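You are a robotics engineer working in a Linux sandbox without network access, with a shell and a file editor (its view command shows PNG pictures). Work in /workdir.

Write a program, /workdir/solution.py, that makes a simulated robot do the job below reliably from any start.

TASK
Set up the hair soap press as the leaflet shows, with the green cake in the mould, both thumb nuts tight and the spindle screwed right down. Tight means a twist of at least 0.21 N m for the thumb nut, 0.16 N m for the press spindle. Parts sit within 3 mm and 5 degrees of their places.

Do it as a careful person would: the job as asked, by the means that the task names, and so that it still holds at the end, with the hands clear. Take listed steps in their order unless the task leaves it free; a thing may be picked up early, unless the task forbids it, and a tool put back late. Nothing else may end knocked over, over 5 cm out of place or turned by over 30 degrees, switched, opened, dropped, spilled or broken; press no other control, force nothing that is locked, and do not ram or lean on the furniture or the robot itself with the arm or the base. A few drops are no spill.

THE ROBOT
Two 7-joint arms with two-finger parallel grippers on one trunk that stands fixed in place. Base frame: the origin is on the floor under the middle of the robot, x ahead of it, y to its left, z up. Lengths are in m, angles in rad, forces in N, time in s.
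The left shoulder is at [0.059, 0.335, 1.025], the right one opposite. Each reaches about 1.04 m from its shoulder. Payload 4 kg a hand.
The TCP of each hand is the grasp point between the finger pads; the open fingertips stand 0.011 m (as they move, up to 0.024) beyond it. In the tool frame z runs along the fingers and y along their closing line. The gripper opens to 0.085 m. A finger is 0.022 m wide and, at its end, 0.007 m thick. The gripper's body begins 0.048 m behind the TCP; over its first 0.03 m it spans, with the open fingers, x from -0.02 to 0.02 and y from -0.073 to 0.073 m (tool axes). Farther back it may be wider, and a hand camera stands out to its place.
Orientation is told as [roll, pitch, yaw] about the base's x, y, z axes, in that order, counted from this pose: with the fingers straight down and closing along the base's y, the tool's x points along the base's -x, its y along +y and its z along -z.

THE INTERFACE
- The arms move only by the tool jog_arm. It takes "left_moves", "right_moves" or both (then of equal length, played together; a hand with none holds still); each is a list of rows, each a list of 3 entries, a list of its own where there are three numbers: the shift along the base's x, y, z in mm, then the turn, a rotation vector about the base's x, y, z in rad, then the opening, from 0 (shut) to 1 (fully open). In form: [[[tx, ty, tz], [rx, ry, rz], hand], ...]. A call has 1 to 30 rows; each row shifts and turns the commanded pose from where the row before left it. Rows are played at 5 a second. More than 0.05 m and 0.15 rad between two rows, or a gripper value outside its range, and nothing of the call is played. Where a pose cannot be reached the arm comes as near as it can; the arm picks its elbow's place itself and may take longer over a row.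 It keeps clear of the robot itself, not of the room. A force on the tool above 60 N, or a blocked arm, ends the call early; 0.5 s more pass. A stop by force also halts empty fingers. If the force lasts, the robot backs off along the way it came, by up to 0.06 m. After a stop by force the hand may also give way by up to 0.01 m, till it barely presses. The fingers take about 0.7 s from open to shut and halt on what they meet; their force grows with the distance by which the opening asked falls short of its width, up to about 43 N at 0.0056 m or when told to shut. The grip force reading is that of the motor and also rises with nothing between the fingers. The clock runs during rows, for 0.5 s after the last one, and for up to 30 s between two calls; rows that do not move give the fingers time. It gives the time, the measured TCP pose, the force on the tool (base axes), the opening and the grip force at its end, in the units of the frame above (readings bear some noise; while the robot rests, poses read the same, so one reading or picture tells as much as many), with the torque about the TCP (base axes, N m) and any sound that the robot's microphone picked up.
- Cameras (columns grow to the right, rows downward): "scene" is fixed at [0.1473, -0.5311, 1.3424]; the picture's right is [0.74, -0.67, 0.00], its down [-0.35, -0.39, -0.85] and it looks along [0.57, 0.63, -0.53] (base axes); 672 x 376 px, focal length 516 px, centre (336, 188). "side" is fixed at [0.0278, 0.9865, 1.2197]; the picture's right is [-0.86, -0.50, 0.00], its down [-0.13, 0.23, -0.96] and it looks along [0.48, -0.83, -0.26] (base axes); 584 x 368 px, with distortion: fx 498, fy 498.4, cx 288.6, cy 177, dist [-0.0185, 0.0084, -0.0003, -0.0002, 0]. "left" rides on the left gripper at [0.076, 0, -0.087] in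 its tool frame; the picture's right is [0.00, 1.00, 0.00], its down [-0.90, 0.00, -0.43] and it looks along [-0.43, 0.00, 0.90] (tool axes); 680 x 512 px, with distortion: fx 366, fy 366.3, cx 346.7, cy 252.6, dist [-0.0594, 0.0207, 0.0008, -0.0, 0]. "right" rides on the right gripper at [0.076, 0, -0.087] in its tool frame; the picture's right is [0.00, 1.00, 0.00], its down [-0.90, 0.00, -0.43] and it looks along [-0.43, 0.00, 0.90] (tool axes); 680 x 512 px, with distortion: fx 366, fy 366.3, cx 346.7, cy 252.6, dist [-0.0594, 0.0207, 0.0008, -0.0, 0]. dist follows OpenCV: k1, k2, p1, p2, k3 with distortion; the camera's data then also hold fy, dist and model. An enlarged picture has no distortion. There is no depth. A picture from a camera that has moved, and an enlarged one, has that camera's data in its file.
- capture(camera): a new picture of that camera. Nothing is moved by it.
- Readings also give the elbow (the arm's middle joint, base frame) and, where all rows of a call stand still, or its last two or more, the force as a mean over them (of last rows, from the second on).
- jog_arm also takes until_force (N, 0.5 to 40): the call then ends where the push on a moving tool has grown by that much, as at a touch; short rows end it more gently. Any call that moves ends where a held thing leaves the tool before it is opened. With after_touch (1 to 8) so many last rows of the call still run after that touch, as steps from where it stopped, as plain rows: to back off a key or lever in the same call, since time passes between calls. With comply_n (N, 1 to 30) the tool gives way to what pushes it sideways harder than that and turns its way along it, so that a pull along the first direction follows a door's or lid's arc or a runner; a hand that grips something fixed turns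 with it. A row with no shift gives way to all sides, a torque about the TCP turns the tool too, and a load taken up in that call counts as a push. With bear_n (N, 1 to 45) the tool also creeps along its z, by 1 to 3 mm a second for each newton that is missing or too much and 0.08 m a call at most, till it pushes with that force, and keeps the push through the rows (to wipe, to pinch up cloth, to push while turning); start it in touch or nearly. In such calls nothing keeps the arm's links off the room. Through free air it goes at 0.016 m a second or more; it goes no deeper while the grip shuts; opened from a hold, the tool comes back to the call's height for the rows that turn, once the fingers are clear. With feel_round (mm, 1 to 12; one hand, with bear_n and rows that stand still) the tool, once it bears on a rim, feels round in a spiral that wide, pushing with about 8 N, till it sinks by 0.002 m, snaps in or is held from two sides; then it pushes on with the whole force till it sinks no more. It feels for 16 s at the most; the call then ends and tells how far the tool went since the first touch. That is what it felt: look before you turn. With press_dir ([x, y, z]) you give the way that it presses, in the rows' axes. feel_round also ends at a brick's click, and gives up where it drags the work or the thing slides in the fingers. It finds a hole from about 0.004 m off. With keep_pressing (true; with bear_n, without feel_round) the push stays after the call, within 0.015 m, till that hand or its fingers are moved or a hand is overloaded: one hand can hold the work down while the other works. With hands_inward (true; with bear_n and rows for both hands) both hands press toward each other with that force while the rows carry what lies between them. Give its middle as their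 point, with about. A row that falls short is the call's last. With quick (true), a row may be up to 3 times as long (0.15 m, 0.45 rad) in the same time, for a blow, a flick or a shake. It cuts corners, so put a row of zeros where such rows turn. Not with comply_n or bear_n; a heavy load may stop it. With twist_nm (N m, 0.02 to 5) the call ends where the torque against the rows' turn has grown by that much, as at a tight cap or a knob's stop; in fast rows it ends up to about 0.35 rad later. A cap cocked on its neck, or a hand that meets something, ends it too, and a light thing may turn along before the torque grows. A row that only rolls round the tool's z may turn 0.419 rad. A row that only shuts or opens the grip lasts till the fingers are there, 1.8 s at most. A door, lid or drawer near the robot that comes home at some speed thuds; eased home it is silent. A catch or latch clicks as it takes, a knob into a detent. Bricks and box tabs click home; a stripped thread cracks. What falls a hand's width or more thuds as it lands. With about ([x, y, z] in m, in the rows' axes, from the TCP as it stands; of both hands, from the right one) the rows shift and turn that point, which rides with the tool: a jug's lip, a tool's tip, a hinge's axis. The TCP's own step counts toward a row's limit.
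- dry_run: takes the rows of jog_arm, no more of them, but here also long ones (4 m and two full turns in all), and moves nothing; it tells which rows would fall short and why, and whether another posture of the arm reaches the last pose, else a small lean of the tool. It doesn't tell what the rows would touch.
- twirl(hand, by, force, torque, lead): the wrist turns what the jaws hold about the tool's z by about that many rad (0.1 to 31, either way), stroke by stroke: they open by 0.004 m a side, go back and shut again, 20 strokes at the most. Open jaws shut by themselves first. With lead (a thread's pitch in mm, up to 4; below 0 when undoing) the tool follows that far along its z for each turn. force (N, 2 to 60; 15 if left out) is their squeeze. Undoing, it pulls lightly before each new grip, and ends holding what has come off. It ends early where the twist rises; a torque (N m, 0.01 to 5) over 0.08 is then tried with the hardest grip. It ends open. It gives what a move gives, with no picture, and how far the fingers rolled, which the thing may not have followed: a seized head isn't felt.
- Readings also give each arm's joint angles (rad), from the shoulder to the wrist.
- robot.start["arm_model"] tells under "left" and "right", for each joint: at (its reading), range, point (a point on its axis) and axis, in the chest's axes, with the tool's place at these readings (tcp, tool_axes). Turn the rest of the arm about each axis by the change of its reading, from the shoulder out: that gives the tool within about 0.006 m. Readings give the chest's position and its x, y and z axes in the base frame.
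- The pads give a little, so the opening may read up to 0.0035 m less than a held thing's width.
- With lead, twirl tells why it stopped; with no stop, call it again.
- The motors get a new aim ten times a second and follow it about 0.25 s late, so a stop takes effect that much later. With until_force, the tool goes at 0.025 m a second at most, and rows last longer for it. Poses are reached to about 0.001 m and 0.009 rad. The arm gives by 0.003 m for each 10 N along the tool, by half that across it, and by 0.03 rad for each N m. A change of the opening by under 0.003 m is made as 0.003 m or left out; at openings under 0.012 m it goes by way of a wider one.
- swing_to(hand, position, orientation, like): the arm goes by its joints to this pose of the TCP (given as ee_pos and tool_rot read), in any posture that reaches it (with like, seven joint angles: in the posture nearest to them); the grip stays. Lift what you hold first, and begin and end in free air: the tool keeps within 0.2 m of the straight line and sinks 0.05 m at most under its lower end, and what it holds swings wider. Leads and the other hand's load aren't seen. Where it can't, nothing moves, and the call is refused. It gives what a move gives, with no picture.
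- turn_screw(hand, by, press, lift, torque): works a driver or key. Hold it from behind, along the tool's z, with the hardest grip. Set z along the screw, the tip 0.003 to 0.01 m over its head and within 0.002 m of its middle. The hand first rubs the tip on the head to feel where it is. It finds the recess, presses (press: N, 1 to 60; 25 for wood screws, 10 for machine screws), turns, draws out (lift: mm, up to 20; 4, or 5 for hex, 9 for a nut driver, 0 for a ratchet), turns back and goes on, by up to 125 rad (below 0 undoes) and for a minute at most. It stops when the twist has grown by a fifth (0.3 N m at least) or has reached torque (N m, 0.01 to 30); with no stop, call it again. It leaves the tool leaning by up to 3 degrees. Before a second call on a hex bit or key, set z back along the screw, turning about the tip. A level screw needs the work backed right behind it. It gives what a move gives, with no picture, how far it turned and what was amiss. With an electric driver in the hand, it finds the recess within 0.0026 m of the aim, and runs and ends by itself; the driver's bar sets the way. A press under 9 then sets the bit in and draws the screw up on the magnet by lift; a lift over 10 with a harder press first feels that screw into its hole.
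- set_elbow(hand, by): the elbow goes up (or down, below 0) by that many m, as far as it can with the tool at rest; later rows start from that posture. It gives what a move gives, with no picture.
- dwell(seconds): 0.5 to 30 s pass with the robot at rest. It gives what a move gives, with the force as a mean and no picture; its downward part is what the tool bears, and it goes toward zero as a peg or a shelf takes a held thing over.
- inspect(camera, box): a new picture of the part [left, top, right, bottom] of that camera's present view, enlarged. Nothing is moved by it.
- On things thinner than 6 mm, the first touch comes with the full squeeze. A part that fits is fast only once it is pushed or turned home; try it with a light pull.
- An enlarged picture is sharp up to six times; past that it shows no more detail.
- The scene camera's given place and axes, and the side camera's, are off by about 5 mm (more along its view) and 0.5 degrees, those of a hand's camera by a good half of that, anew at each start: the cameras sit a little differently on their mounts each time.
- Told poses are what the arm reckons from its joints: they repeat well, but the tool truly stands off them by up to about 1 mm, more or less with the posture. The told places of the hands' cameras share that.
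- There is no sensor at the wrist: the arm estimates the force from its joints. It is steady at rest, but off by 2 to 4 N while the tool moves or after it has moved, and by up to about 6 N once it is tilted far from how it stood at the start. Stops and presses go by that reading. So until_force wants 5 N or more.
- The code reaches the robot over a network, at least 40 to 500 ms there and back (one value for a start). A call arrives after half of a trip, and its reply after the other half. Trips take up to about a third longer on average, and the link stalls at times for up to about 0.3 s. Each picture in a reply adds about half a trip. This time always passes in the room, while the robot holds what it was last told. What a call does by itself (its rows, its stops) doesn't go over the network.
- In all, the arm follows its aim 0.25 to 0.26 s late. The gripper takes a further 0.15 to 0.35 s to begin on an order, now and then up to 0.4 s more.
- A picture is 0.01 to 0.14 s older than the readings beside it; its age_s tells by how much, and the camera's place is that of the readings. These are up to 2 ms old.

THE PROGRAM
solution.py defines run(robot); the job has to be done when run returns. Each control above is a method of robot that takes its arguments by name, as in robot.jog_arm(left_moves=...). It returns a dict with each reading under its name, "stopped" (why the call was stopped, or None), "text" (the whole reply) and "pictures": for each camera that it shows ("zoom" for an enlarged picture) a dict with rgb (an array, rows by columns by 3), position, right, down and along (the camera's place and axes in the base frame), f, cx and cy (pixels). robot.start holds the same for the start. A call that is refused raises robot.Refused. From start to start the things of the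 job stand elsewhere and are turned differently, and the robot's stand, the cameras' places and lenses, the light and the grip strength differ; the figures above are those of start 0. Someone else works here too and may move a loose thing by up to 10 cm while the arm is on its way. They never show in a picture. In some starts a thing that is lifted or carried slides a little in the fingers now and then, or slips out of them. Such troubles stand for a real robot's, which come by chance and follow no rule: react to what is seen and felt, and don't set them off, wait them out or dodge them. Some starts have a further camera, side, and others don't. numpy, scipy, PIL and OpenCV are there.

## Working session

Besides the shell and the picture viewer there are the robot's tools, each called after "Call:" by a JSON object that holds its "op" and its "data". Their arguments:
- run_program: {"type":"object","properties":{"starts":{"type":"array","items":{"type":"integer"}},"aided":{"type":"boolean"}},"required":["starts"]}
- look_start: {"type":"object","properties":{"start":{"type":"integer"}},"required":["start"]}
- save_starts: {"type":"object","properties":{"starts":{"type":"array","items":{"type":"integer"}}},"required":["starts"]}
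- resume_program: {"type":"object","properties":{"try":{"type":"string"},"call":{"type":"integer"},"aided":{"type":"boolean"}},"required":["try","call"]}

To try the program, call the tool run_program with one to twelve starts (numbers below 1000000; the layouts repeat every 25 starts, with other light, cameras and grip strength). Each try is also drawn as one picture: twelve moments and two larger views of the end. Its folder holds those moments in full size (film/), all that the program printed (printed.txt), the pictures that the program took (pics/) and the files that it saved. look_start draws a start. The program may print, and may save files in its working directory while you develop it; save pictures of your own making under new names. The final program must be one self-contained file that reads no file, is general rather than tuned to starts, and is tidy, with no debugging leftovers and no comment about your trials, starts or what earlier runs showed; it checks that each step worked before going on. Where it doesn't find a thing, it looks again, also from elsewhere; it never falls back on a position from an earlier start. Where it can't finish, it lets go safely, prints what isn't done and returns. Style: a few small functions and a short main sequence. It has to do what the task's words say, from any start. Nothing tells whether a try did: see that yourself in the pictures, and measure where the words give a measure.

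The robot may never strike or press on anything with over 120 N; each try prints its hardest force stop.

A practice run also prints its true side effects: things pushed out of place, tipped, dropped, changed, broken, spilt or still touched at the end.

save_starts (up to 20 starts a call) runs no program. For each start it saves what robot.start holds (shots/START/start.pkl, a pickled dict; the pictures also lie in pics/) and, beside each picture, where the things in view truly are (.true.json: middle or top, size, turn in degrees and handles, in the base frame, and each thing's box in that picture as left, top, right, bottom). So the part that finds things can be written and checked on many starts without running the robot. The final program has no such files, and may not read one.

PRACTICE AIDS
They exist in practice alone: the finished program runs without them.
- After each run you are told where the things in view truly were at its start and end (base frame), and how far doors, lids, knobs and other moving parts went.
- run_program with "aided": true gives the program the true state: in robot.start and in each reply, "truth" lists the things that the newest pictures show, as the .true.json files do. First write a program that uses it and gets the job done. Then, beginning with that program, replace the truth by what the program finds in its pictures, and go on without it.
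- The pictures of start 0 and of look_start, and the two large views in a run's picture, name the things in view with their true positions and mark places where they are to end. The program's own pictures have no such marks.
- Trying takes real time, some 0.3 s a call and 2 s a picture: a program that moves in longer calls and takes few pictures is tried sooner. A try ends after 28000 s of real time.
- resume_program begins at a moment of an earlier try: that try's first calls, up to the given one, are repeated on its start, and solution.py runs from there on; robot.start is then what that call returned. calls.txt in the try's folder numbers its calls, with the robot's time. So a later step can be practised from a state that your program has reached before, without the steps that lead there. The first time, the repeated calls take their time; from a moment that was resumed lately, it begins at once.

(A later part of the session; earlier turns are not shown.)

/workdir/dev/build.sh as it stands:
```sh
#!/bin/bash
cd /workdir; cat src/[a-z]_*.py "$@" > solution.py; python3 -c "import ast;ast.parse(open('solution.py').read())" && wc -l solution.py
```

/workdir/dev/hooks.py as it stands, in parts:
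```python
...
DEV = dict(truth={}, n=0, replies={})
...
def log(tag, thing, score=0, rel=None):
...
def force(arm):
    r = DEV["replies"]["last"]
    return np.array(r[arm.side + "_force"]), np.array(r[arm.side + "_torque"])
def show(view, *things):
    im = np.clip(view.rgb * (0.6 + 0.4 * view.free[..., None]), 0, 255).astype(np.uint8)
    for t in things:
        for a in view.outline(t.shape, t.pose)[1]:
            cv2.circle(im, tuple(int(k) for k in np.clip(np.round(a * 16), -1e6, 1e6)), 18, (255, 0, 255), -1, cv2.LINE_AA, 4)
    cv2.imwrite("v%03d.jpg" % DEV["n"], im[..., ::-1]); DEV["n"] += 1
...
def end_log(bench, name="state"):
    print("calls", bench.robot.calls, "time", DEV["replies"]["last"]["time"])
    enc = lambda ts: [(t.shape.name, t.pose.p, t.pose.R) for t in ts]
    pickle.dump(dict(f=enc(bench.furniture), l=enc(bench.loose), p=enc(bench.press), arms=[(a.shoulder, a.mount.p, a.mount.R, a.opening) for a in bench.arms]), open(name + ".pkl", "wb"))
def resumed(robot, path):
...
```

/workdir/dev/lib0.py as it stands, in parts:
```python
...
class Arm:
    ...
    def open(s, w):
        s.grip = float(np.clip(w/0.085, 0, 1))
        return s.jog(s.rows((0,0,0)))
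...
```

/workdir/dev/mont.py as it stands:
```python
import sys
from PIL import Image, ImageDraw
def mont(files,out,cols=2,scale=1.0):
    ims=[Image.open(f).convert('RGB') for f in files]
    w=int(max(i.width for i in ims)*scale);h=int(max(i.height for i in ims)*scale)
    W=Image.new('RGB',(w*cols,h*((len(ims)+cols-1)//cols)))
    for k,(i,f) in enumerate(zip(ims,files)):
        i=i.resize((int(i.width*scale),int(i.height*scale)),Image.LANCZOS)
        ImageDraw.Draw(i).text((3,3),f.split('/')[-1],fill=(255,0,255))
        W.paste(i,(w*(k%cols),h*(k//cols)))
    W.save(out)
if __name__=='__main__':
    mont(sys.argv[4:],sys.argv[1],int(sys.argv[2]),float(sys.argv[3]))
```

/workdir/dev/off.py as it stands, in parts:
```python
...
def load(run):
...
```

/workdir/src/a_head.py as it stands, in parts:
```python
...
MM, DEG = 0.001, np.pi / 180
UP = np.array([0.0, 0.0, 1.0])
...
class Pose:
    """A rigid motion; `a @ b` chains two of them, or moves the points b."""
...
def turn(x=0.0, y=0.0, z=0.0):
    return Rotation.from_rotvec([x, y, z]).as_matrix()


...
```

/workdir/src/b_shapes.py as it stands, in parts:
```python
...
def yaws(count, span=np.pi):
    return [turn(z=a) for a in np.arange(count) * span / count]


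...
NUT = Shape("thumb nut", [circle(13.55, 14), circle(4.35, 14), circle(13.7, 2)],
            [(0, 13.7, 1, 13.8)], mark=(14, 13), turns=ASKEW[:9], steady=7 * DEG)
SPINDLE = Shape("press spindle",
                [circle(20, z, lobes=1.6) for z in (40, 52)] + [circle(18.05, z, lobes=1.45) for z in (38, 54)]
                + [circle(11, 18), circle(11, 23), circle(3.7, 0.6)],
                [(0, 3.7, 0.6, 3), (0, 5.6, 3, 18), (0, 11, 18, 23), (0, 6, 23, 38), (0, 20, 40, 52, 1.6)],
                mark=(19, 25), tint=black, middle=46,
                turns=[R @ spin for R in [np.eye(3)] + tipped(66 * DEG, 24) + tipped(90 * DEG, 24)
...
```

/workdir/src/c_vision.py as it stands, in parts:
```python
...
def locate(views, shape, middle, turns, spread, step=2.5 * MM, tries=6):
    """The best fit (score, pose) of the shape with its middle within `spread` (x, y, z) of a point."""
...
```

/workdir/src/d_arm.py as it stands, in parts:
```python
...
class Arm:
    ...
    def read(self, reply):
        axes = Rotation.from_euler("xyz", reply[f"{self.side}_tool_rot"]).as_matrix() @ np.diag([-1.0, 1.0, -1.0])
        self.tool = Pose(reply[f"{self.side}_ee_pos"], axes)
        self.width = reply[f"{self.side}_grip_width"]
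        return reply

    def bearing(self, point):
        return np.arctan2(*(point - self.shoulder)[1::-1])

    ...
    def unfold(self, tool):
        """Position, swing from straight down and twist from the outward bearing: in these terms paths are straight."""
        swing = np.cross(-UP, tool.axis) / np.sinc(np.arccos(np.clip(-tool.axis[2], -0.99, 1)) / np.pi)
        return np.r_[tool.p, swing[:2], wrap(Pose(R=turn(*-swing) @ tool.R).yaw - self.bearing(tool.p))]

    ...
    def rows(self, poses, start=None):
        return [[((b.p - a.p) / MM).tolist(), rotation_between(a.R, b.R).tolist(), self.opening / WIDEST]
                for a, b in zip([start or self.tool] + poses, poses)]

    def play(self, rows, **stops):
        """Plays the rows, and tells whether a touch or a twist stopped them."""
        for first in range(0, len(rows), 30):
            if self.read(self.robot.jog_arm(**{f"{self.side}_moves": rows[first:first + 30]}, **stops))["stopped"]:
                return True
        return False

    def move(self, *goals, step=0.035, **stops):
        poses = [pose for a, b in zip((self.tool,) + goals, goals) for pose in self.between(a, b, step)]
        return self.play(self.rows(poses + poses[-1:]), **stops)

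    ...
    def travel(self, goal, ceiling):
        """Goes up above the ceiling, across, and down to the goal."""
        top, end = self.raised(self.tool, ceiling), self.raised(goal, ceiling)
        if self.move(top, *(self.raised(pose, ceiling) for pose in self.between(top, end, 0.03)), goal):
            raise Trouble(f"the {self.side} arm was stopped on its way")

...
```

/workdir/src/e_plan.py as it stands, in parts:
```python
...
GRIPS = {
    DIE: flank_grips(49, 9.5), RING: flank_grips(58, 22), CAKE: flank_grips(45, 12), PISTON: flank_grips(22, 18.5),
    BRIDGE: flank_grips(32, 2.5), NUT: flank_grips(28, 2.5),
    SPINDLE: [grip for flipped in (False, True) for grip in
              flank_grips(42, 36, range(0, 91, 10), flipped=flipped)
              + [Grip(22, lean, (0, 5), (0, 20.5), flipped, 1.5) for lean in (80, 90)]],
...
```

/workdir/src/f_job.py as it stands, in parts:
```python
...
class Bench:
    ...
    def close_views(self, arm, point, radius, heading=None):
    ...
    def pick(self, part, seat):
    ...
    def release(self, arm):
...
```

```bash
cd /workdir/dev && head -3 ../runs/010_start8/printed.txt | cut -c1-300; python3 -c "
from off import *
np.set_printoptions(precision=2)
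d=pickle.load(open('/workdir/runs/008_start5/data.pkl','rb'))
for e in d['data']:
    if e['tag']=='finger': continue
    w=e['p']-0.3095*e['R'][:,2]-[0.059,0.335 if e['side']=='left' else -0.335,1.025]
    print(e['side'][0],e['tag'][-7:],'h %.2f dz %.2f'%(np.hypot(*w[:2]),w[2]),e['q'])
" | awk 'NR<=22 || NR%2==0'
```

```text
plan thumb nut cost 0.53 right width 0.028 lean 24 [  7.57 -12.49  26.88] [ 10.08 -21.78   4.36]
   [2 jog_arm] right hand out of reach, approached as far as the arm can: row 12 (row 12: joint 4 at its end (1 is at the shoulder); short by 0.026 m and 0.07 rad)
measure thumb nut 0.83 [ 556 -230  761] tilt 0.0 err [-0.2 -1.6  0.4] tilt 0
l survey0 h 0.23 dz 0.21 [ 2.04  0.55  1.99  2.36 -1.14  0.4   0.76]
r survey0 h 0.22 dz 0.21 [ 2.08  0.49  1.98  2.37 -1.08  0.31  0.69]
l survey1 h 0.41 dz 0.27 [ 1.31  0.66  1.51  1.73 -0.83  0.98  0.37]
r survey1 h 0.41 dz 0.27 [ 1.3   0.62  1.46  1.73 -0.77  0.95  0.33]
l base h 0.60 dz 0.20 [ 0.42  0.86  0.75  1.12 -1.09  1.38  1.68]
l base h 0.47 dz 0.09 [ 0.2   0.73  0.6   1.77 -1.57  1.26  2.29]
l base h 0.53 dz 0.20 [ 0.93  0.9   1.21  1.43 -1.17  1.08  0.85]
l base h 0.35 dz 0.24 [ 1.29  0.43  1.39  1.97 -1.32  0.68  1.29]
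l base h 0.44 dz 0.12 [ 1.58  1.12  1.55  1.89 -1.29  0.56  0.18]
l wer die h 0.36 dz 0.17 [ 0.92  0.49  1.04  2.07 -1.06  0.59  1.07]
l wer die h 0.23 dz 0.10 [ 0.61  0.42  0.92  2.53 -2.05  0.83  2.47]
l ld ring h 0.49 dz 0.18 [ 0.71  0.78  1.08  1.6  -1.1   0.92  0.96]
l ld ring h 0.35 dz 0.09 [ 0.49  0.65  0.93  2.19 -1.97  1.    2.25]
l ap cake h 0.34 dz 0.17 [ 0.83  0.54  1.22  2.11 -1.19  0.77  1.38]
l ap cake h 0.22 dz 0.08 [-1.23  0.61 -0.96  2.52  0.52 -0.38  0.41]
l  piston h 0.55 dz 0.17 [-0.4   0.77 -0.55  1.35  0.37  0.69  0.1 ]
l  piston h 0.43 dz 0.08 [-0.97  0.87 -0.94  1.87  0.51  0.02  0.41]
l  bridge h 0.41 dz 0.17 [ 0.84  0.43  0.23  1.9   0.17  0.41 -0.54]
l  bridge h 0.23 dz 0.08 [-0.09  0.9  -1.32  2.52  2.19  1.32 -2.23]
r base h 0.64 dz 0.20 [ 0.64  0.96  0.77  0.9  -1.12  1.32  1.34]
r base h 0.47 dz 0.09 [ 0.55  0.72  0.55  1.77 -1.76  0.96  2.16]
r base h 0.62 dz 0.19 [ 1.05  1.03  1.18  1.06 -1.06  1.12  0.36]
r base h 0.57 dz 0.12 [ 1.58  1.44  1.8   1.36 -1.15  1.02 -0.42]
r umb nut h 0.32 dz 0.08 [ 0.99  0.68  0.97  2.29 -2.32  0.8   2.21]
r umb nut h 0.27 dz 0.08 [ 0.76  0.57  0.85  2.44 -2.31  0.87  2.46]
r spindle h 0.39 dz 0.09 [ 0.58  0.65  0.74  2.04 -2.06  0.73  2.15]
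r  bridge h 0.28 dz 0.08 [ 1.02  0.45  0.13  2.4  -0.57 -0.58  0.14]
```

```bash
cd /workdir && tail -1 runs/010_start8/calls.txt; cat > dev/x1.py <<'E'
def truth_of(bench, arm, name):
    r = bench.robot.capture(camera=arm.side)
    return [(t["centre"], t["yaw"], t["tilt"]) for t in r["truth"] if name in t["name"]]
def run(robot):
    bench = resumed(robot, "/workdir/runs/010_start8/state.pkl")
    base, nut, arm = bench.press[0], bench.press[-1], bench.arms[1]
    grip = GRIPS[NUT][2]
    h = arm.bearing(nut.middle)
    at = lambda a: Pose(nut.pose.p, turn(z=h + a * DEG)) @ grip.pose
    arm.opening = 0.036
    arm.travel(at(40) + UP * 0.02, bench.ceiling)
    for k in range(14):
        arm.move(at(40), step=0.005)
        arm.grip(0)
        f0 = force(arm)
        poses = [at(a) for a in np.linspace(40, -40, 12)[1:]]
        stopped = arm.play(arm.rows(poses, at(40)), twist_nm=0.25)
        print(k, stopped, f0, force(arm), "turned", 40 - (arm.unfold(arm.tool)[5]) / DEG, truth_of(bench, arm, "nut")[:1], DEV["replies"]["last"]["time"])
        arm.grip(0.036)
        if stopped: print(DEV["replies"]["last"]["text"][-300:]); break
        T = bench.robot.capture(camera=arm.side)["truth"]
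        nut.pose.p[2] = max(t["foot_top_z"][0] for t in T if "nut" in t["name"])
        arm.play(arm.rows([at(a) for a in np.linspace(-40, 40, 12)[1:]]))
    end_log(bench)
E
dev/build.sh dev/hooks.py dev/x1.py
```

```text
175 346.8 s inspect
847 solution.py
```

Call:
{"op": "resume_program", "data": {"try": "010_start8", "call": 175, "aided": true}}

```text
start 8: the program ran to its end; ended at 510 s after 99 calls; force stops 0; side effects: none; picture: runs/011_start8/film.png
truly, at the start (base frame, m): press base middle [0.718, -0.065, 0.808], turned -175.0 degrees; flower die middle [0.648, 0.08, 0.763], turned -42.0 degrees; mould ring middle [0.79, 0.064, 0.776], turned -105.0 degrees; soap cake middle [0.616, 0.192, 0.761], turned -102.0 degrees; press piston middle [0.76, 0.162, 0.77], turned -31.0 degrees; press bridge middle [0.565, -0.089, 0.761], turned -88.0 degrees; thumb nut middle [0.556, -0.228, 0.761], turned -154.0 degrees; thumb nut middle [0.581, -0.317, 0.761], turned 82.0 degrees; press spindle middle [0.727, -0.257, 0.788], turned -92.0 degrees
truly, at the end (base frame, m): press base middle [0.718, -0.065, 0.808], turned -175.0 degrees; flower die middle [0.719, -0.066, 0.772], turned -50.0 degrees; mould ring middle [0.717, 0.084, 0.776], turned -105.0 degrees; soap cake middle [0.719, -0.066, 0.792], turned -114.0 degrees; press piston middle [0.721, -0.067, 0.819], turned -51.0 degrees; press bridge middle [0.719, -0.065, 0.846], turned -175.0 degrees; thumb nut middle [0.788, -0.059, 0.864], turned 178.0 degrees; thumb nut middle [0.581, -0.317, 0.761], turned 82.0 degrees; press spindle middle [0.727, -0.257, 0.788], turned -92.0 degrees; work board middle [0.777, -0.078, 0.749], turned -92.0 degrees; leaflet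 middle [0.94, -0.083, 0.887], turned -92.0 degrees; parts stand middle [0.727, -0.257, 0.766], turned -92.0 degrees; hair oil carton middle [0.758, -0.385, 0.756], turned -94.0 degrees; shampoo bar middle [0.638, -0.39, 0.755], turned -94.0 degrees
truly, parts that move: green mailer left inner wall turns from 90 (shut) to 0 (open) degrees: 0 at the start, 0 to 0 on the way, 0 at the end; green mailer left wall top turns from 90 (shut) to 0 (open) degrees: 0 at the start, 0 to 0 on the way, 0 at the end; green mailer left front ear turns from 90 (shut) to 0 (open) degrees: -0 at the start, -0 to -0 on the way, -0 at the end
67], 138.0, 0)] 356.1
1 False (array([-1.1,  1.6,  2.6]), array([-0.28,  0.17,  0.13])) (array([ 0.2,  1.9, -1.1]), array([ 0.01, -0.02,  0.05])) turned 80.43123795427064 [([0.788, -0.059, 0.867], 58.0, 0)] 367.4
2 False (array([-2.7,  0.7,  0.6]), array([-0.23, -0.25, -0.03])) (array([1.4, 3.1, 0.2]), array([0.15, 0.03, 0.06])) turned 80.88918942673862 [([0.788, -0.059, 0.867], -22.0, 0)] 378.5
3 False (array([0.7, 0.1, 1.6]), array([-0.12, -0.02,  0.14])) (array([-0.4, -0.1, -0.3]), array([ 0.09, -0.24,  0.03])) turned 80.22004474239375 [([0.788, -0.059, 0.866], -102.0, 0)] 389.6
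4 False (array([-0.8,  1. ,  0.6]), array([-0.14,  0.01,  0.18])) (array([0. , 0.1, 0. ]), array([0.12, 0.26, 0.01])) turned 80.4587761092735 [([0.788, -0.059, 0.866], 178.0, 0)] 400.6
5 False (array([-2.4, -2.8,  1.2]), array([-0.02, -0.04,  0.09])) (array([-1.6, -3.5, -1.4]), array([0.34, 0.04, 0.1 ])) turned 80.65807219402649 [([0.788, -0.059, 0.866], 98.0, 0)] 411.9
6 False (array([-0.6,  0.7,  0.5]), array([-0.1 , -0.02,  0.05])) (array([-0.1,  1.7, -0.1]), array([0.21, 0.02, 0.04])) turned 80.24790562941162 [([0.788, -0.059, 0.866], 18.0, 0)] 424.2
7 False (array([-1.4,  0.2,  0.5]), array([0.05, 0.03, 0.02])) (array([-0.2,  2.6, -1.3]), array([-0.1 , -0.07, -0.02])) turned 80.18442399689579 [([0.788, -0.059, 0.865], -62.0, 0)] 435.4
8 False (array([-1.8,  2.3,  1.5]), array([-0.15,  0.11,  0.06])) (array([ 1.6, -0.6, -0.2]), array([0.27, 0.1 , 0.03])) turned 80.6017737975148 [([0.788, -0.059, 0.865], -142.0, 0)] 446.3
9 False (array([ 0. , -0.1,  0.1]), array([-0.12, -0.3 ,  0.06])) (array([ 1.5, -0.4,  1.3]), array([-0.01,  0.09, -0.03])) turned 80.36950989112432 [([0.788, -0.059, 0.865], 138.0, 0)] 457.6
10 False (array([2.2, 2. , 1.7]), array([-0.3 , -0.22, -0.06])) (array([ 3.6, -1.2,  1.6]), array([ 0.23, -0.07,  0.14])) turned 80.46183423305237 [([0.788, -0.059, 0.864], 58.0, 0)] 470.3
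11 False (array([1.5, 0.4, 0.4]), array([-0.06,  0.09,  0.13])) (array([0.7, 1.2, 2.4]), array([0.35, 0.02, 0.26])) turned 80.53723772595174 [([0.788, -0.059, 0.864], -22.0, 0)] 482.9
12 False (array([-1.7,  0.9,  2. ]), array([-0.18,  0.04,  0.05])) (array([ 0.5, -0.4,  2.6]), array([ 0.24, -0.06,  0.05])) turned 80.26010820693651 [([0.788, -0.059, 0.864], -102.0, 0)] 494.0
13 False (array([ 1.3, -1. ,  1.3]), array([ 0.  , -0.03,  0.19])) (array([ 1.5, -0.7,  1.5]), array([ 0.36, -0.02,  0.07])) turned 80.28962718042484 [([0.788, -0.059, 0.864], 178.0, 0)] 504.8
calls 99 time 510.0
```

```bash
cd /workdir && tail -1 runs/011_start8/calls.txt; cat > dev/x1.py <<'E'
def truth_of(bench, arm, name):
    r = bench.robot.capture(camera=arm.side)
    return [(t["foot_top_z"][0], t["yaw"]) for t in r["truth"] if name in t["name"]]
def run(robot):
    DEV["verbose"] = 0
    bench = resumed(robot, "/workdir/runs/011_start8/state.pkl")
    base, nut, arm = bench.press[0], bench.press[-1], bench.arms[1]
    grip = GRIPS[NUT][2]
    h = arm.bearing(nut.middle)
    at = lambda a: Pose(nut.pose.p, turn(z=h + a * DEG)) @ grip.pose
    tw = [0.3, 0.3, 0.45, 0.6, 0.8, 1.1, 1.5, 2.0]
    for k in range(30):
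        arm.move(at(50))
        arm.grip(0)
        f0 = force(arm)
        poses = [at(a) for a in np.linspace(50, -50, 15)[1:]]
        stopped = arm.play(arm.rows(poses, at(50)), twist_nm=tw[0])
        f1 = force(arm); turned = 50 - (arm.unfold(arm.tool)[5]) / DEG
        text = DEV["replies"]["last"]["text"].split("\n")[-1]
        arm.grip(0.036)
        T = truth_of(bench, arm, "nut")[:1]
        print(k, tw[0], stopped, "tz %.2f -> %.2f" % (f0[1][2], f1[1][2]), "turned %.0f" % turned, T, text[:200] if stopped and len(tw) == 8 else "")
        if stopped or len(tw) < 8:
            tw.pop(0)
            if not tw: break
        nut.pose.p[2] = T[0][0]
        a0 = 50 - turned
        arm.play(arm.rows([at(a) for a in np.linspace(a0, 50, 15)[1:]]))
    end_log(bench)
E
dev/build.sh dev/hooks.py dev/x1.py
```

```text
274 510.0 s jog_arm
852 solution.py
```

Call:
{"op": "resume_program", "data": {"try": "011_start8", "call": 274, "aided": true}}

```text
start 8: the program ran to its end; ended at 719 s after 107 calls; force stops 0; side effects: none; picture: runs/012_start8/film.png
truly, at the start (base frame, m): press base middle [0.718, -0.065, 0.808], turned -175.0 degrees; flower die middle [0.648, 0.08, 0.763], turned -42.0 degrees; mould ring middle [0.79, 0.064, 0.776], turned -105.0 degrees; soap cake middle [0.616, 0.192, 0.761], turned -102.0 degrees; press piston middle [0.76, 0.162, 0.77], turned -31.0 degrees; press bridge middle [0.565, -0.089, 0.761], turned -88.0 degrees; thumb nut middle [0.556, -0.228, 0.761], turned -154.0 degrees; thumb nut middle [0.581, -0.317, 0.761], turned 82.0 degrees; press spindle middle [0.727, -0.257, 0.788], turned -92.0 degrees
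truly, at the end (base frame, m): press base middle [0.718, -0.065, 0.808], turned -175.0 degrees; flower die middle [0.719, -0.066, 0.772], turned -50.0 degrees; mould ring middle [0.717, 0.084, 0.776], turned -105.0 degrees; soap cake middle [0.719, -0.066, 0.792], turned -114.0 degrees; press piston middle [0.721, -0.067, 0.819], turned -51.0 degrees; press bridge middle [0.719, -0.065, 0.846], turned -175.0 degrees; thumb nut middle [0.788, -0.059, 0.86], turned -166.0 degrees; thumb nut middle [0.581, -0.317, 0.761], turned 82.0 degrees; press spindle middle [0.727, -0.257, 0.788], turned -92.0 degrees; work board middle [0.777, -0.078, 0.749], turned -92.0 degrees; leaflet middle [0.94, -0.083, 0.887], turned -92.0 degrees; parts stand middle [0.727, -0.257, 0.766], turned -92.0 degrees; hair oil carton middle [0.758, -0.385, 0.756], turned -94.0 degrees; shampoo bar middle [0.638, -0.39, 0.755], turned -94.0 degrees
0 0.3 False tz 0.14 -> 0.09 turned 100 [(0.856, 78.0)] 
1 0.3 False tz 0.15 -> 0.08 turned 100 [(0.856, -20.0)] 
2 0.3 False tz 0.18 -> 0.12 turned 101 [(0.856, -120.0)] 
3 0.3 False tz 0.08 -> 0.10 turned 100 [(0.855, 139.0)] 
4 0.3 False tz 0.09 -> -0.03 turned 100 [(0.855, 40.0)] 
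5 0.3 False tz 0.03 -> 0.04 turned 100 [(0.854, -60.0)] 
6 0.3 False tz 0.03 -> 0.02 turned 100 [(0.854, -160.0)] 
7 0.3 False tz 0.16 -> 0.10 turned 100 [(0.854, 100.0)] 
8 0.3 False tz 0.06 -> -0.11 turned 100 [(0.853, 1.0)] 
9 0.3 False tz 0.09 -> 0.16 turned 100 [(0.853, -99.0)] 
10 0.3 True tz 0.05 -> -0.03 turned 60 [(0.853, -155.0)] stopped in row 9 (right hand): the torque grew by the amount asked; the commanded pose is now the measured one
11 0.3 True tz 0.19 -> 0.05 turned 23 [(0.853, -161.0)] 
12 0.45 True tz 0.01 -> 0.02 turned 23 [(0.853, -163.0)] 
13 0.6 False tz 0.26 -> 0.15 turned 100 [(0.853, -163.0)] 
14 0.8 False tz 0.09 -> 0.25 turned 100 [(0.853, -164.0)] 
15 1.1 False tz 0.04 -> 0.23 turned 100 [(0.853, -165.0)] 
16 1.5 False tz 0.42 -> 0.27 turned 100 [(0.853, -166.0)] 
17 2.0 False tz 0.06 -> 0.30 turned 100 [(0.853, -166.0)] 
calls 107 time 718.6
```

```bash
cd /workdir && head -12 runs/012_start8/printed.txt | cut -c1-260
```

```text
0 0.3 False tz 0.14 -> 0.09 turned 100 [(0.856, 78.0)] 
1 0.3 False tz 0.15 -> 0.08 turned 100 [(0.856, -20.0)] 
2 0.3 False tz 0.18 -> 0.12 turned 101 [(0.856, -120.0)] 
3 0.3 False tz 0.08 -> 0.10 turned 100 [(0.855, 139.0)] 
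4 0.3 False tz 0.09 -> -0.03 turned 100 [(0.855, 40.0)] 
5 0.3 False tz 0.03 -> 0.04 turned 100 [(0.854, -60.0)] 
6 0.3 False tz 0.03 -> 0.02 turned 100 [(0.854, -160.0)] 
7 0.3 False tz 0.16 -> 0.10 turned 100 [(0.854, 100.0)] 
8 0.3 False tz 0.06 -> -0.11 turned 100 [(0.853, 1.0)] 
9 0.3 False tz 0.09 -> 0.16 turned 100 [(0.853, -99.0)] 
10 0.3 True tz 0.05 -> -0.03 turned 60 [(0.853, -155.0)] stopped in row 9 (right hand): the torque grew by the amount asked; the commanded pose is now the measured one
11 0.3 True tz 0.19 -> 0.05 turned 23 [(0.853, -161.0)] 
```

```bash
cd /workdir && tail -1 runs/012_start8/calls.txt
cat > dev/x1.py <<'E'
def truth_of(bench, arm, name):
    r = bench.robot.capture(camera=arm.side)
    return [(t["foot_top_z"][0], t["yaw"], t["tilt"]) for t in r["truth"] if name in t["name"]]
def run(robot):
    DEV["verbose"] = 0
    bench = resumed(robot, "/workdir/runs/012_start8/state.pkl")
    base = bench.press[0]
    seat = lambda: base.pose @ Pose((0, 0, 0.085))
    part = [t for t in bench.loose if t.shape is SPINDLE][0]
    arm, grip, put = bench.pick(part, seat())
    put = bench.put(arm, grip, seat, 14 * MM)
    print(truth_of(bench, arm, "spindle"))
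    nut = bench.release(arm)
    print(truth_of(bench, arm, "spindle"))
    views = bench.close_views(arm, nut.middle, 0.05)
    score, nut.pose = locate(views, SPINDLE, nut.middle, yaws(6, 60 * DEG), (0.004, 0.004, 0.006), 2 * MM)
    log("SET", nut, score, base); show(views[0], nut)
    grip = GRIPS[SPINDLE][2]
    h = arm.bearing(nut.middle)
    at = lambda a: Pose(nut.pose.p, turn(z=h + a * DEG)) @ grip.pose
    tw = [0.3, 0.3, 0.45, 0.6, 0.8, 1.1, 1.5, 2.0]
    arm.opening = 0.054
    arm.travel(at(60) + UP * 0.03, bench.ceiling)
    for k in range(30):
        arm.move(at(60))
        arm.grip(0); w = arm.width
        f0 = force(arm)
        poses = [at(a) + -UP * (60 - a) / 360 * 0.002 for a in np.linspace(60, -60, 17)[1:]]
        stopped = arm.play(arm.rows(poses, at(60)), twist_nm=tw[0])
        f1 = force(arm); turned = 60 - (arm.unfold(arm.tool)[5]) / DEG
        arm.grip(0.054)
        T = truth_of(bench, arm, "spindle")[:1]
        print(k, tw[0], stopped, "w %.1f tz %.2f -> %.2f" % (w / MM, f0[1][2], f1[1][2]), f1[0], "turned %.0f" % turned, T)
        if stopped or len(tw) < 8:
            tw.pop(0)
            if not tw: break
        nut.pose.p[2] = T[0][0]
        arm.play(arm.rows([at(a) for a in np.linspace(60 - turned, 60, 17)[1:]]))
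    end_log(bench)
E
dev/build.sh dev/hooks.py dev/x1.py
```

```text
381 718.9 s capture
862 solution.py
```

Call:
{"op": "resume_program", "data": {"try": "012_start8", "call": 381, "aided": true}}

```text
start 8: the program crashed; ended at 1091 s after 173 calls; force stops 0; side effects: none; picture: runs/013_start8/film.png
truly, at the start (base frame, m): press base middle [0.718, -0.065, 0.808], turned -175.0 degrees; flower die middle [0.648, 0.08, 0.763], turned -42.0 degrees; mould ring middle [0.79, 0.064, 0.776], turned -105.0 degrees; soap cake middle [0.616, 0.192, 0.761], turned -102.0 degrees; press piston middle [0.76, 0.162, 0.77], turned -31.0 degrees; press bridge middle [0.565, -0.089, 0.761], turned -88.0 degrees; thumb nut middle [0.556, -0.228, 0.761], turned -154.0 degrees; thumb nut middle [0.581, -0.317, 0.761], turned 82.0 degrees; press spindle middle [0.727, -0.257, 0.788], turned -92.0 degrees
truly, at the end (base frame, m): press base middle [0.718, -0.065, 0.808], turned -175.0 degrees; flower die middle [0.719, -0.066, 0.772], turned -50.0 degrees; mould ring middle [0.717, 0.084, 0.776], turned -105.0 degrees; soap cake middle [0.72, -0.066, 0.792], turned -114.0 degrees; press piston middle [0.721, -0.067, 0.819], turned -51.0 degrees; press bridge middle [0.719, -0.065, 0.846], turned -176.0 degrees; thumb nut middle [0.788, -0.059, 0.86], turned -166.0 degrees; thumb nut middle [0.581, -0.317, 0.761], turned 82.0 degrees; press spindle middle [0.719, -0.065, 0.862], turned -76.0 degrees; work board middle [0.777, -0.078, 0.749], turned -92.0 degrees; leaflet middle [0.94, -0.083, 0.887], turned -92.0 degrees; parts stand middle [0.727, -0.257, 0.766], turned -92.0 degrees; hair oil carton middle [0.758, -0.385, 0.756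], turned -94.0 degrees; shampoo bar middle [0.638, -0.39, 0.755], turned -94.0 degrees
truly, parts that move: green mailer left inner wall turns from 90 (shut) to 0 (open) degrees: 0 at the start, 0 to 0 on the way, 0 at the end; green mailer left wall top turns from 90 (shut) to 0 (open) degrees: 0 at the start, 0 to 0 on the way, 0 at the end
.04 -> 0.04 [-0.2  1.6  0.3] turned 120 [(0.842, 159.0, 0)]
7 0.3 False w 41.2 tz 0.11 -> 0.18 [-0.6  2.3  0. ] turned 120 [(0.841, 39.0, 0)]
8 0.3 False w 41.2 tz 0.12 -> 0.16 [ 0.5  2.6 -1. ] turned 120 [(0.841, -81.0, 0)]
9 0.3 False w 41.2 tz 0.07 -> 0.08 [0.5 1.8 0.4] turned 120 [(0.84, 159.0, 0)]
10 0.3 False w 41.2 tz 0.03 -> 0.03 [ 0.8  2.7 -1.1] turned 120 [(0.839, 38.0, 0)]
11 0.3 False w 41.2 tz -0.01 -> 0.17 [-4.  -0.1 -0.2] turned 120 [(0.839, -82.0, 0)]
12 0.3 False w 40.9 tz 0.00 -> 0.01 [ 0.   0.8 -1.2] turned 120 [(0.838, 157.0, 0)]
13 0.3 False w 41.2 tz 0.04 -> -0.04 [ 0.2 -1.2  0.9] turned 121 [(0.838, 38.0, 0)]
14 0.3 False w 40.9 tz 0.03 -> 0.21 [ 0.1 -0.5 -0.4] turned 120 [(0.837, -82.0, 0)]
15 0.3 False w 40.9 tz 0.14 -> 0.00 [-0.7  0.1 -1.4] turned 121 [(0.837, 157.0, 0)]
16 0.3 False w 40.9 tz 0.06 -> -0.01 [-0.4  2.4 -0.5] turned 120 [(0.836, 37.0, 0)]
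17 0.3 True w 40.9 tz -0.09 -> 0.11 [-0.6  0.5  2.6] turned 25 [(0.836, 12.0, 0)]
18 0.3 True w 41.6 tz 0.14 -> -0.12 [ 2.   0.8 -0.2] turned 90 [(0.836, -73.0, 0)]
19 0.45 True w 42.0 tz 0.17 -> -0.16 [-0.7  1.5  1.3] turned 6 [(0.836, -72.0, 0)]
20 0.6 True w 42.4 tz -0.02 -> -0.14 [1.4 1.4 1. ] turned 8 [(0.836, -71.0, 0)]
21 0.8 True w 42.4 tz 0.08 -> -0.07 [-0.6  1.8  1.3] turned 25 [(0.836, -76.0, 0)]
22 1.1 False w 42.0 tz 0.00 -> 0.94 [-1.4  0.6  0. ] turned 119 [(0.836, -76.0, 0)]
23 1.5 False w 42.0 tz 0.15 -> 1.05 [-1.6  1.6 -1. ] turned 118 [(0.836, -76.0, 0)]
Traceback (most recent call last):
  File "solution.py", line 861, in run
    arm.play(arm.rows([at(a) for a in np.linspace(60 - turned, 60, 17)[1:]]))
    ~~~~~~~~^^^^^^^^^^^^^^^^^^^^^^^^^^^^^^^^^^^^^^^^^^^^^^^^^^^^^^^^^^^^^^^^^
  File "solution.py", line 464, in play
    if self.read(self.robot.jog_arm(**{f"{self.side}_moves": rows[first:first + 30]}, **stops))["stopped"]:
                 ~~~~~~~~~~~~~~~~~~^^^^^^^^^^^^^^^^^^^^^^^^^^^^^^^^^^^^^^^^^^^^^^^^^^^^^^^^^^^
  File "solution.py", line 801, in call
    r = f(**k); self.calls += 1; self._note(r)
Refused: row 1 steps farther than a row can; nothing moved
```

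```bash
cd /workdir && head -24 runs/013_start8/printed.txt | cut -c1-200; cd runs/013_start8; python3 ../../dev/mont.py ../../pics/a.png 4 0.55 v00*.jpg
```

```text
plan press spindle cost 0.20 right width 0.042 lean 10 [ 1.48 -9.89  2.09] [ 4.21 -9.07  2.93]
measure press spindle 0.54 [ 726 -258  789] tilt 0.0 err [-0.8 -1.5  1.3] tilt 0
plan press spindle cost 0.20 right width 0.042 lean 10 [ 1.46 -9.89  1.98] [ 4.21 -9.07  2.93]
again press spindle 0.68 [ 726 -258  787] tilt 0.0 err [-0.6 -0.9 -0.9] tilt 0
width 0.0416 tool error [-0.11 -0.28  0.98]
load 0.69 shift [ 0.01 -0.63  3.35] tilt [0.24 0.23 0.04] width 0.0416
base press base 0.08 [719 -67 808] tilt 0.0 err [ 0.7 -1.9 -0.1] tilt 0
  on press press bridge 0.65 [719 -67 846] tilt 0.0 err [ 0.4 -1.8 -0.2] tilt 0 rel [ 0.7  0.1 84.7] yaw -0.26
  on press thumb nut 0.75 [788 -60 860] tilt 0.0 err [-0.3 -1.4  0.2] tilt 0 rel [69.2  0.8 99.1] yaw 83.78
load 0.67 shift [-0.28 -0.11  3.26] tilt [-0.01  0.15 -0.  ] width 0.0416
  base at hover press base 0.31 [718 -66 807] tilt 0.0 err [ 0.3 -0.8 -1. ] tilt 0 rel [-0.3  1.2 -0.9] yaw -0.17
put True [0.05 0.51 8.67] (array([1.9, 0.2, 0.3]), array([0.03, 0.06, 0.14]))
[(0.846, -77.0, 0)]
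[(0.846, -77.0, 0)]
SET press spindle 0.50 [719 -67 872] tilt 0.0 err [ 0.1 -1.8 -0.1] tilt 0 rel [ 0.4  0.1 90.8] yaw 8.36
0 0.3 False w 41.6 tz -0.05 -> 0.21 [-0.9  1.5  2.2] turned 120 [(0.845, 162.0, 0)]
1 0.3 False w 41.6 tz 0.03 -> 0.13 [0.7 1.1 0.2] turned 120 [(0.844, 42.0, 0)]
2 0.3 False w 41.6 tz -0.02 -> 0.03 [0.  2.9 0.6] turned 120 [(0.844, -78.0, 0)]
3 0.3 False w 41.6 tz 0.11 -> -0.05 [1.1 2.3 1.6] turned 120 [(0.843, 161.0, 0)]
4 0.3 False w 41.6 tz 0.26 -> 0.07 [-2.3  3.1 -0.4] turned 120 [(0.843, 40.0, 0)]
5 0.3 False w 41.2 tz 0.12 -> 0.15 [1.  1.4 0.5] turned 120 [(0.842, -80.0, 0)]
6 0.3 False w 41.2 tz 0.04 -> 0.04 [-0.2  1.6  0.3] turned 120 [(0.842, 159.0, 0)]
7 0.3 False w 41.2 tz 0.11 -> 0.18 [-0.6  2.3  0. ] turned 120 [(0.841, 39.0, 0)]
8 0.3 False w 41.2 tz 0.12 -> 0.16 [ 0.5  2.6 -1. ] turned 120 [(0.841, -81.0, 0)]
```

View /workdir/pics/a.png

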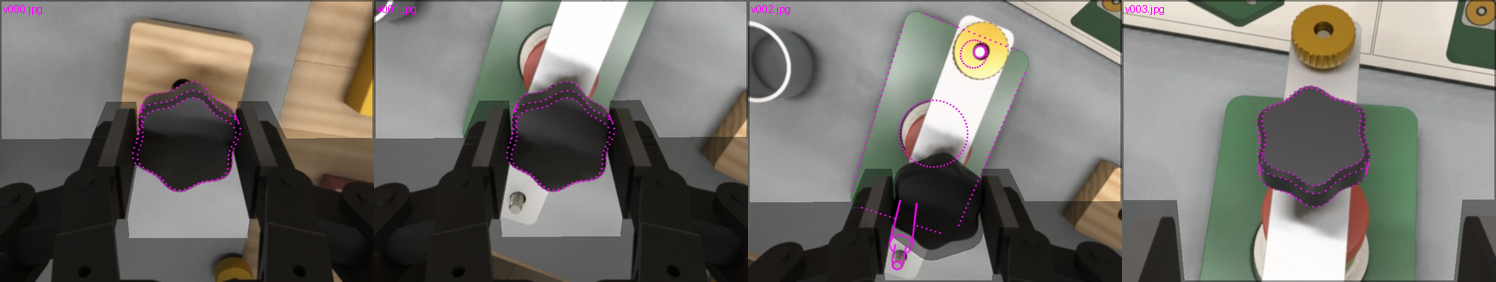

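```bash
cd /workdir
cat > dev/x1.py <<'E'
def truth_of(bench, arm, name):
    r = bench.robot.capture(camera=arm.side)
    return [(t["foot_top_z"][0], t["yaw"]) for t in r["truth"] if name in t["name"] and t["centre"][0] < 0.7 and t["centre"][2] > 0.8]
def run(robot):
    DEV["verbose"] = 0
    bench = resumed(robot, "/workdir/runs/012_start8/state.pkl")
    base = bench.press[0]
    seat = lambda: base.pose @ Pose((-0.07, 0, 0.1))
    if seat().p[0] > 0.7: seat = lambda: base.pose @ Pose((0.07, 0, 0.1))
    part = [t for t in bench.loose if t.shape is NUT][0]
    GRIPS[NUT] = GRIPS[NUT][:1]
    arm, grip, put = bench.pick(part, seat())
    put = bench.put(arm, grip, seat, 8 * MM)
    print(truth_of(bench, arm, "nut"))
    for k in range(4):
        r = arm.read(bench.robot.twirl(hand=arm.side, by=31, lead=1.25, torque=0.1))
        print(r["text"].split("\n")[-2:], truth_of(bench, arm, "nut"), arm.tool.p, r["time"])
        if r["stopped"] or "twist" in r["text"]: break
    arm.opening = 0.036
    end_log(bench)
    arm.grip(0)
    R = lambda a: [[[0, 0, 0], [0, 0, a * DEG], 0]] + [[[0, 0, 0], [0, 0, 0], 0]] * 2
    for a in [8, 8, 8, 8] + [-4] * 20:
        arm.play(R(a)); print(a, "tz %.2f" % force(arm)[1][2], truth_of(bench, arm, "nut")[0][1], end=" | ")
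E
dev/build.sh dev/hooks.py dev/x1.py
```

```text
847 solution.py
```

Call:
{"op": "resume_program", "data": {"try": "012_start8", "call": 381, "aided": true}}

```text
start 8: the program ran to its end; ended at 987 s after 76 calls; force stops 0; side effects: pr nut1 is still touched; picture: runs/014_start8/film.png
truly, at the start (base frame, m): press base middle [0.718, -0.065, 0.808], turned -175.0 degrees; flower die middle [0.648, 0.08, 0.763], turned -42.0 degrees; mould ring middle [0.79, 0.064, 0.776], turned -105.0 degrees; soap cake middle [0.616, 0.192, 0.761], turned -102.0 degrees; press piston middle [0.76, 0.162, 0.77], turned -31.0 degrees; press bridge middle [0.565, -0.089, 0.761], turned -88.0 degrees; thumb nut middle [0.556, -0.228, 0.761], turned -154.0 degrees; thumb nut middle [0.581, -0.317, 0.761], turned 82.0 degrees; press spindle middle [0.727, -0.257, 0.788], turned -92.0 degrees
truly, at the end (base frame, m): press base middle [0.718, -0.065, 0.808], turned -175.0 degrees; flower die middle [0.718, -0.066, 0.772], turned -50.0 degrees; mould ring middle [0.717, 0.084, 0.776], turned -105.0 degrees; soap cake middle [0.719, -0.067, 0.792], turned -114.0 degrees; press piston middle [0.721, -0.067, 0.819], turned -51.0 degrees; press bridge middle [0.719, -0.066, 0.846], turned -176.0 degrees; thumb nut middle [0.787, -0.059, 0.86], turned -166.0 degrees; thumb nut middle [0.648, -0.071, 0.86], turned 82.0 degrees; press spindle middle [0.727, -0.257, 0.788], turned -92.0 degrees; work board middle [0.777, -0.078, 0.749], turned -92.0 degrees; parts stand middle [0.727, -0.257, 0.766], turned -92.0 degrees; leaflet middle [0.94, -0.083, 0.887], turned -92.0 degrees; shampoo bar middle [0.638, -0.39, 0.755], turned -94.0 degrees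; hair oil carton middle [0.758, -0.385, 0.756], turned -94.0 degrees
truly, parts that move: green mailer left inner wall turns from 90 (shut) to 0 (open) degrees: 0 at the start, 0 to 0 on the way, 0 at the end; green mailer left wall top turns from 90 (shut) to 0 (open) degrees: 0 at the start, 0 to 0 on the way, 0 at the end; green mailer left front ear turns from 90 (shut) to 0 (open) degrees: -0 at the start, -0 to -0 on the way, -0 at the end; green mailer left outer wall turns from 90 (shut) to 0 (open) degrees: -0 at the start, -0 to -0 on the way, -0 at the end
plan thumb nut cost 0.00 right width 0.028 lean 0 [-0.    0.    3.53] [-0.  -0.   1.1]
   [2 jog_arm] right hand out of reach, approached as far as the arm can: row 16 (row 16: joint 4 at its end (1 is at the shoulder); short by 0.014 m and 0.017 rad)
measure thumb nut 0.76 [ 580 -318  762] tilt 0.0 err [-0.7 -1.   1.4] tilt 0
plan thumb nut cost 0.00 right width 0.028 lean 0 [ 0.   -0.    0.91] [-0.  -0.   1.1]
again thumb nut 0.53 [ 581 -318  760] tilt 0.0 err [-0.5 -0.8 -0.8] tilt 0
width 0.0276 tool error [-0.47  0.34 -0.52]
load 0.48 shift [-1.23 -0.17  3.94] tilt [ 1.3  -2.73 -0.  ] width 0.0276
base press base 0.09 [718 -67 808] tilt 0.0 err [ 0.3 -1.8 -0.3] tilt 0
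  on press press bridge 0.65 [719 -67 845] tilt 2.6 err [ 0.  -2.4 -0.5] tilt 0 rel [ 0.5 -0.9 84.6] yaw 0.08
  on press thumb nut 0.73 [788 -60 859] tilt 0.0 err [-0.3 -1.3 -0.9] tilt 0 rel [69.7  0.7 98.1] yaw 83.37
load 0.48 shift [-2.53 -0.42  4.83] tilt [ 3.22 -3.81 -0.  ] width 0.0276
  base at hover press base 0.13 [717 -66 807] tilt 0.0 err [-0.5 -1.1 -1. ] tilt 0 rel [-0.8  0.8 -0.8] yaw -0.60
put True [-0.37  0.78  7.09] (array([-1.2,  1.4,  0.8]), array([-0.07, -0.16,  0.07]))
[(0.86, 103.0)]
['fingers rolled: 15.708', 'strokes: 6'] [(0.857, -78.0)] [ 0.65 -0.07  0.89] 819.1
['fingers rolled: 15.708', 'strokes: 6'] [(0.854, 102.0)] [ 0.65 -0.07  0.88] 893.5
['strokes: 5', 'stopped: the twist at the wrist rose to the torque asked for'] [(0.853, 96.0)] [ 0.65 -0.07  0.88] 943.5
calls 27 time 943.5
8 tz 0.16 104.0 | 8 tz 0.13 112.0 | 8 tz 0.07 120.0 | 8 tz 0.13 128.0 | -4 tz 0.12 124.0 | -4 tz 0.03 120.0 | -4 tz 0.01 116.0 | -4 tz 0.11 112.0 | -4 tz 0.02 108.0 | -4 tz 0.00 104.0 | -4 tz 0.08 100.0 | -4 tz 0.09 96.0 | -4 tz 0.17 92.0 | -4 tz 0.25 89.0 | -4 tz 0.37 87.0 | -4 tz 0.33 85.0 | -4 tz 0.20 84.0 | -4 tz 0.35 83.0 | -4 tz 0.08 83.0 | -4 tz 0.08 83.0 | -4 tz 0.27 83.0 | -4 tz 0.17 83.0 | -4 tz 0.38 83.0 | -4 tz 0.24 82.0 |
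```

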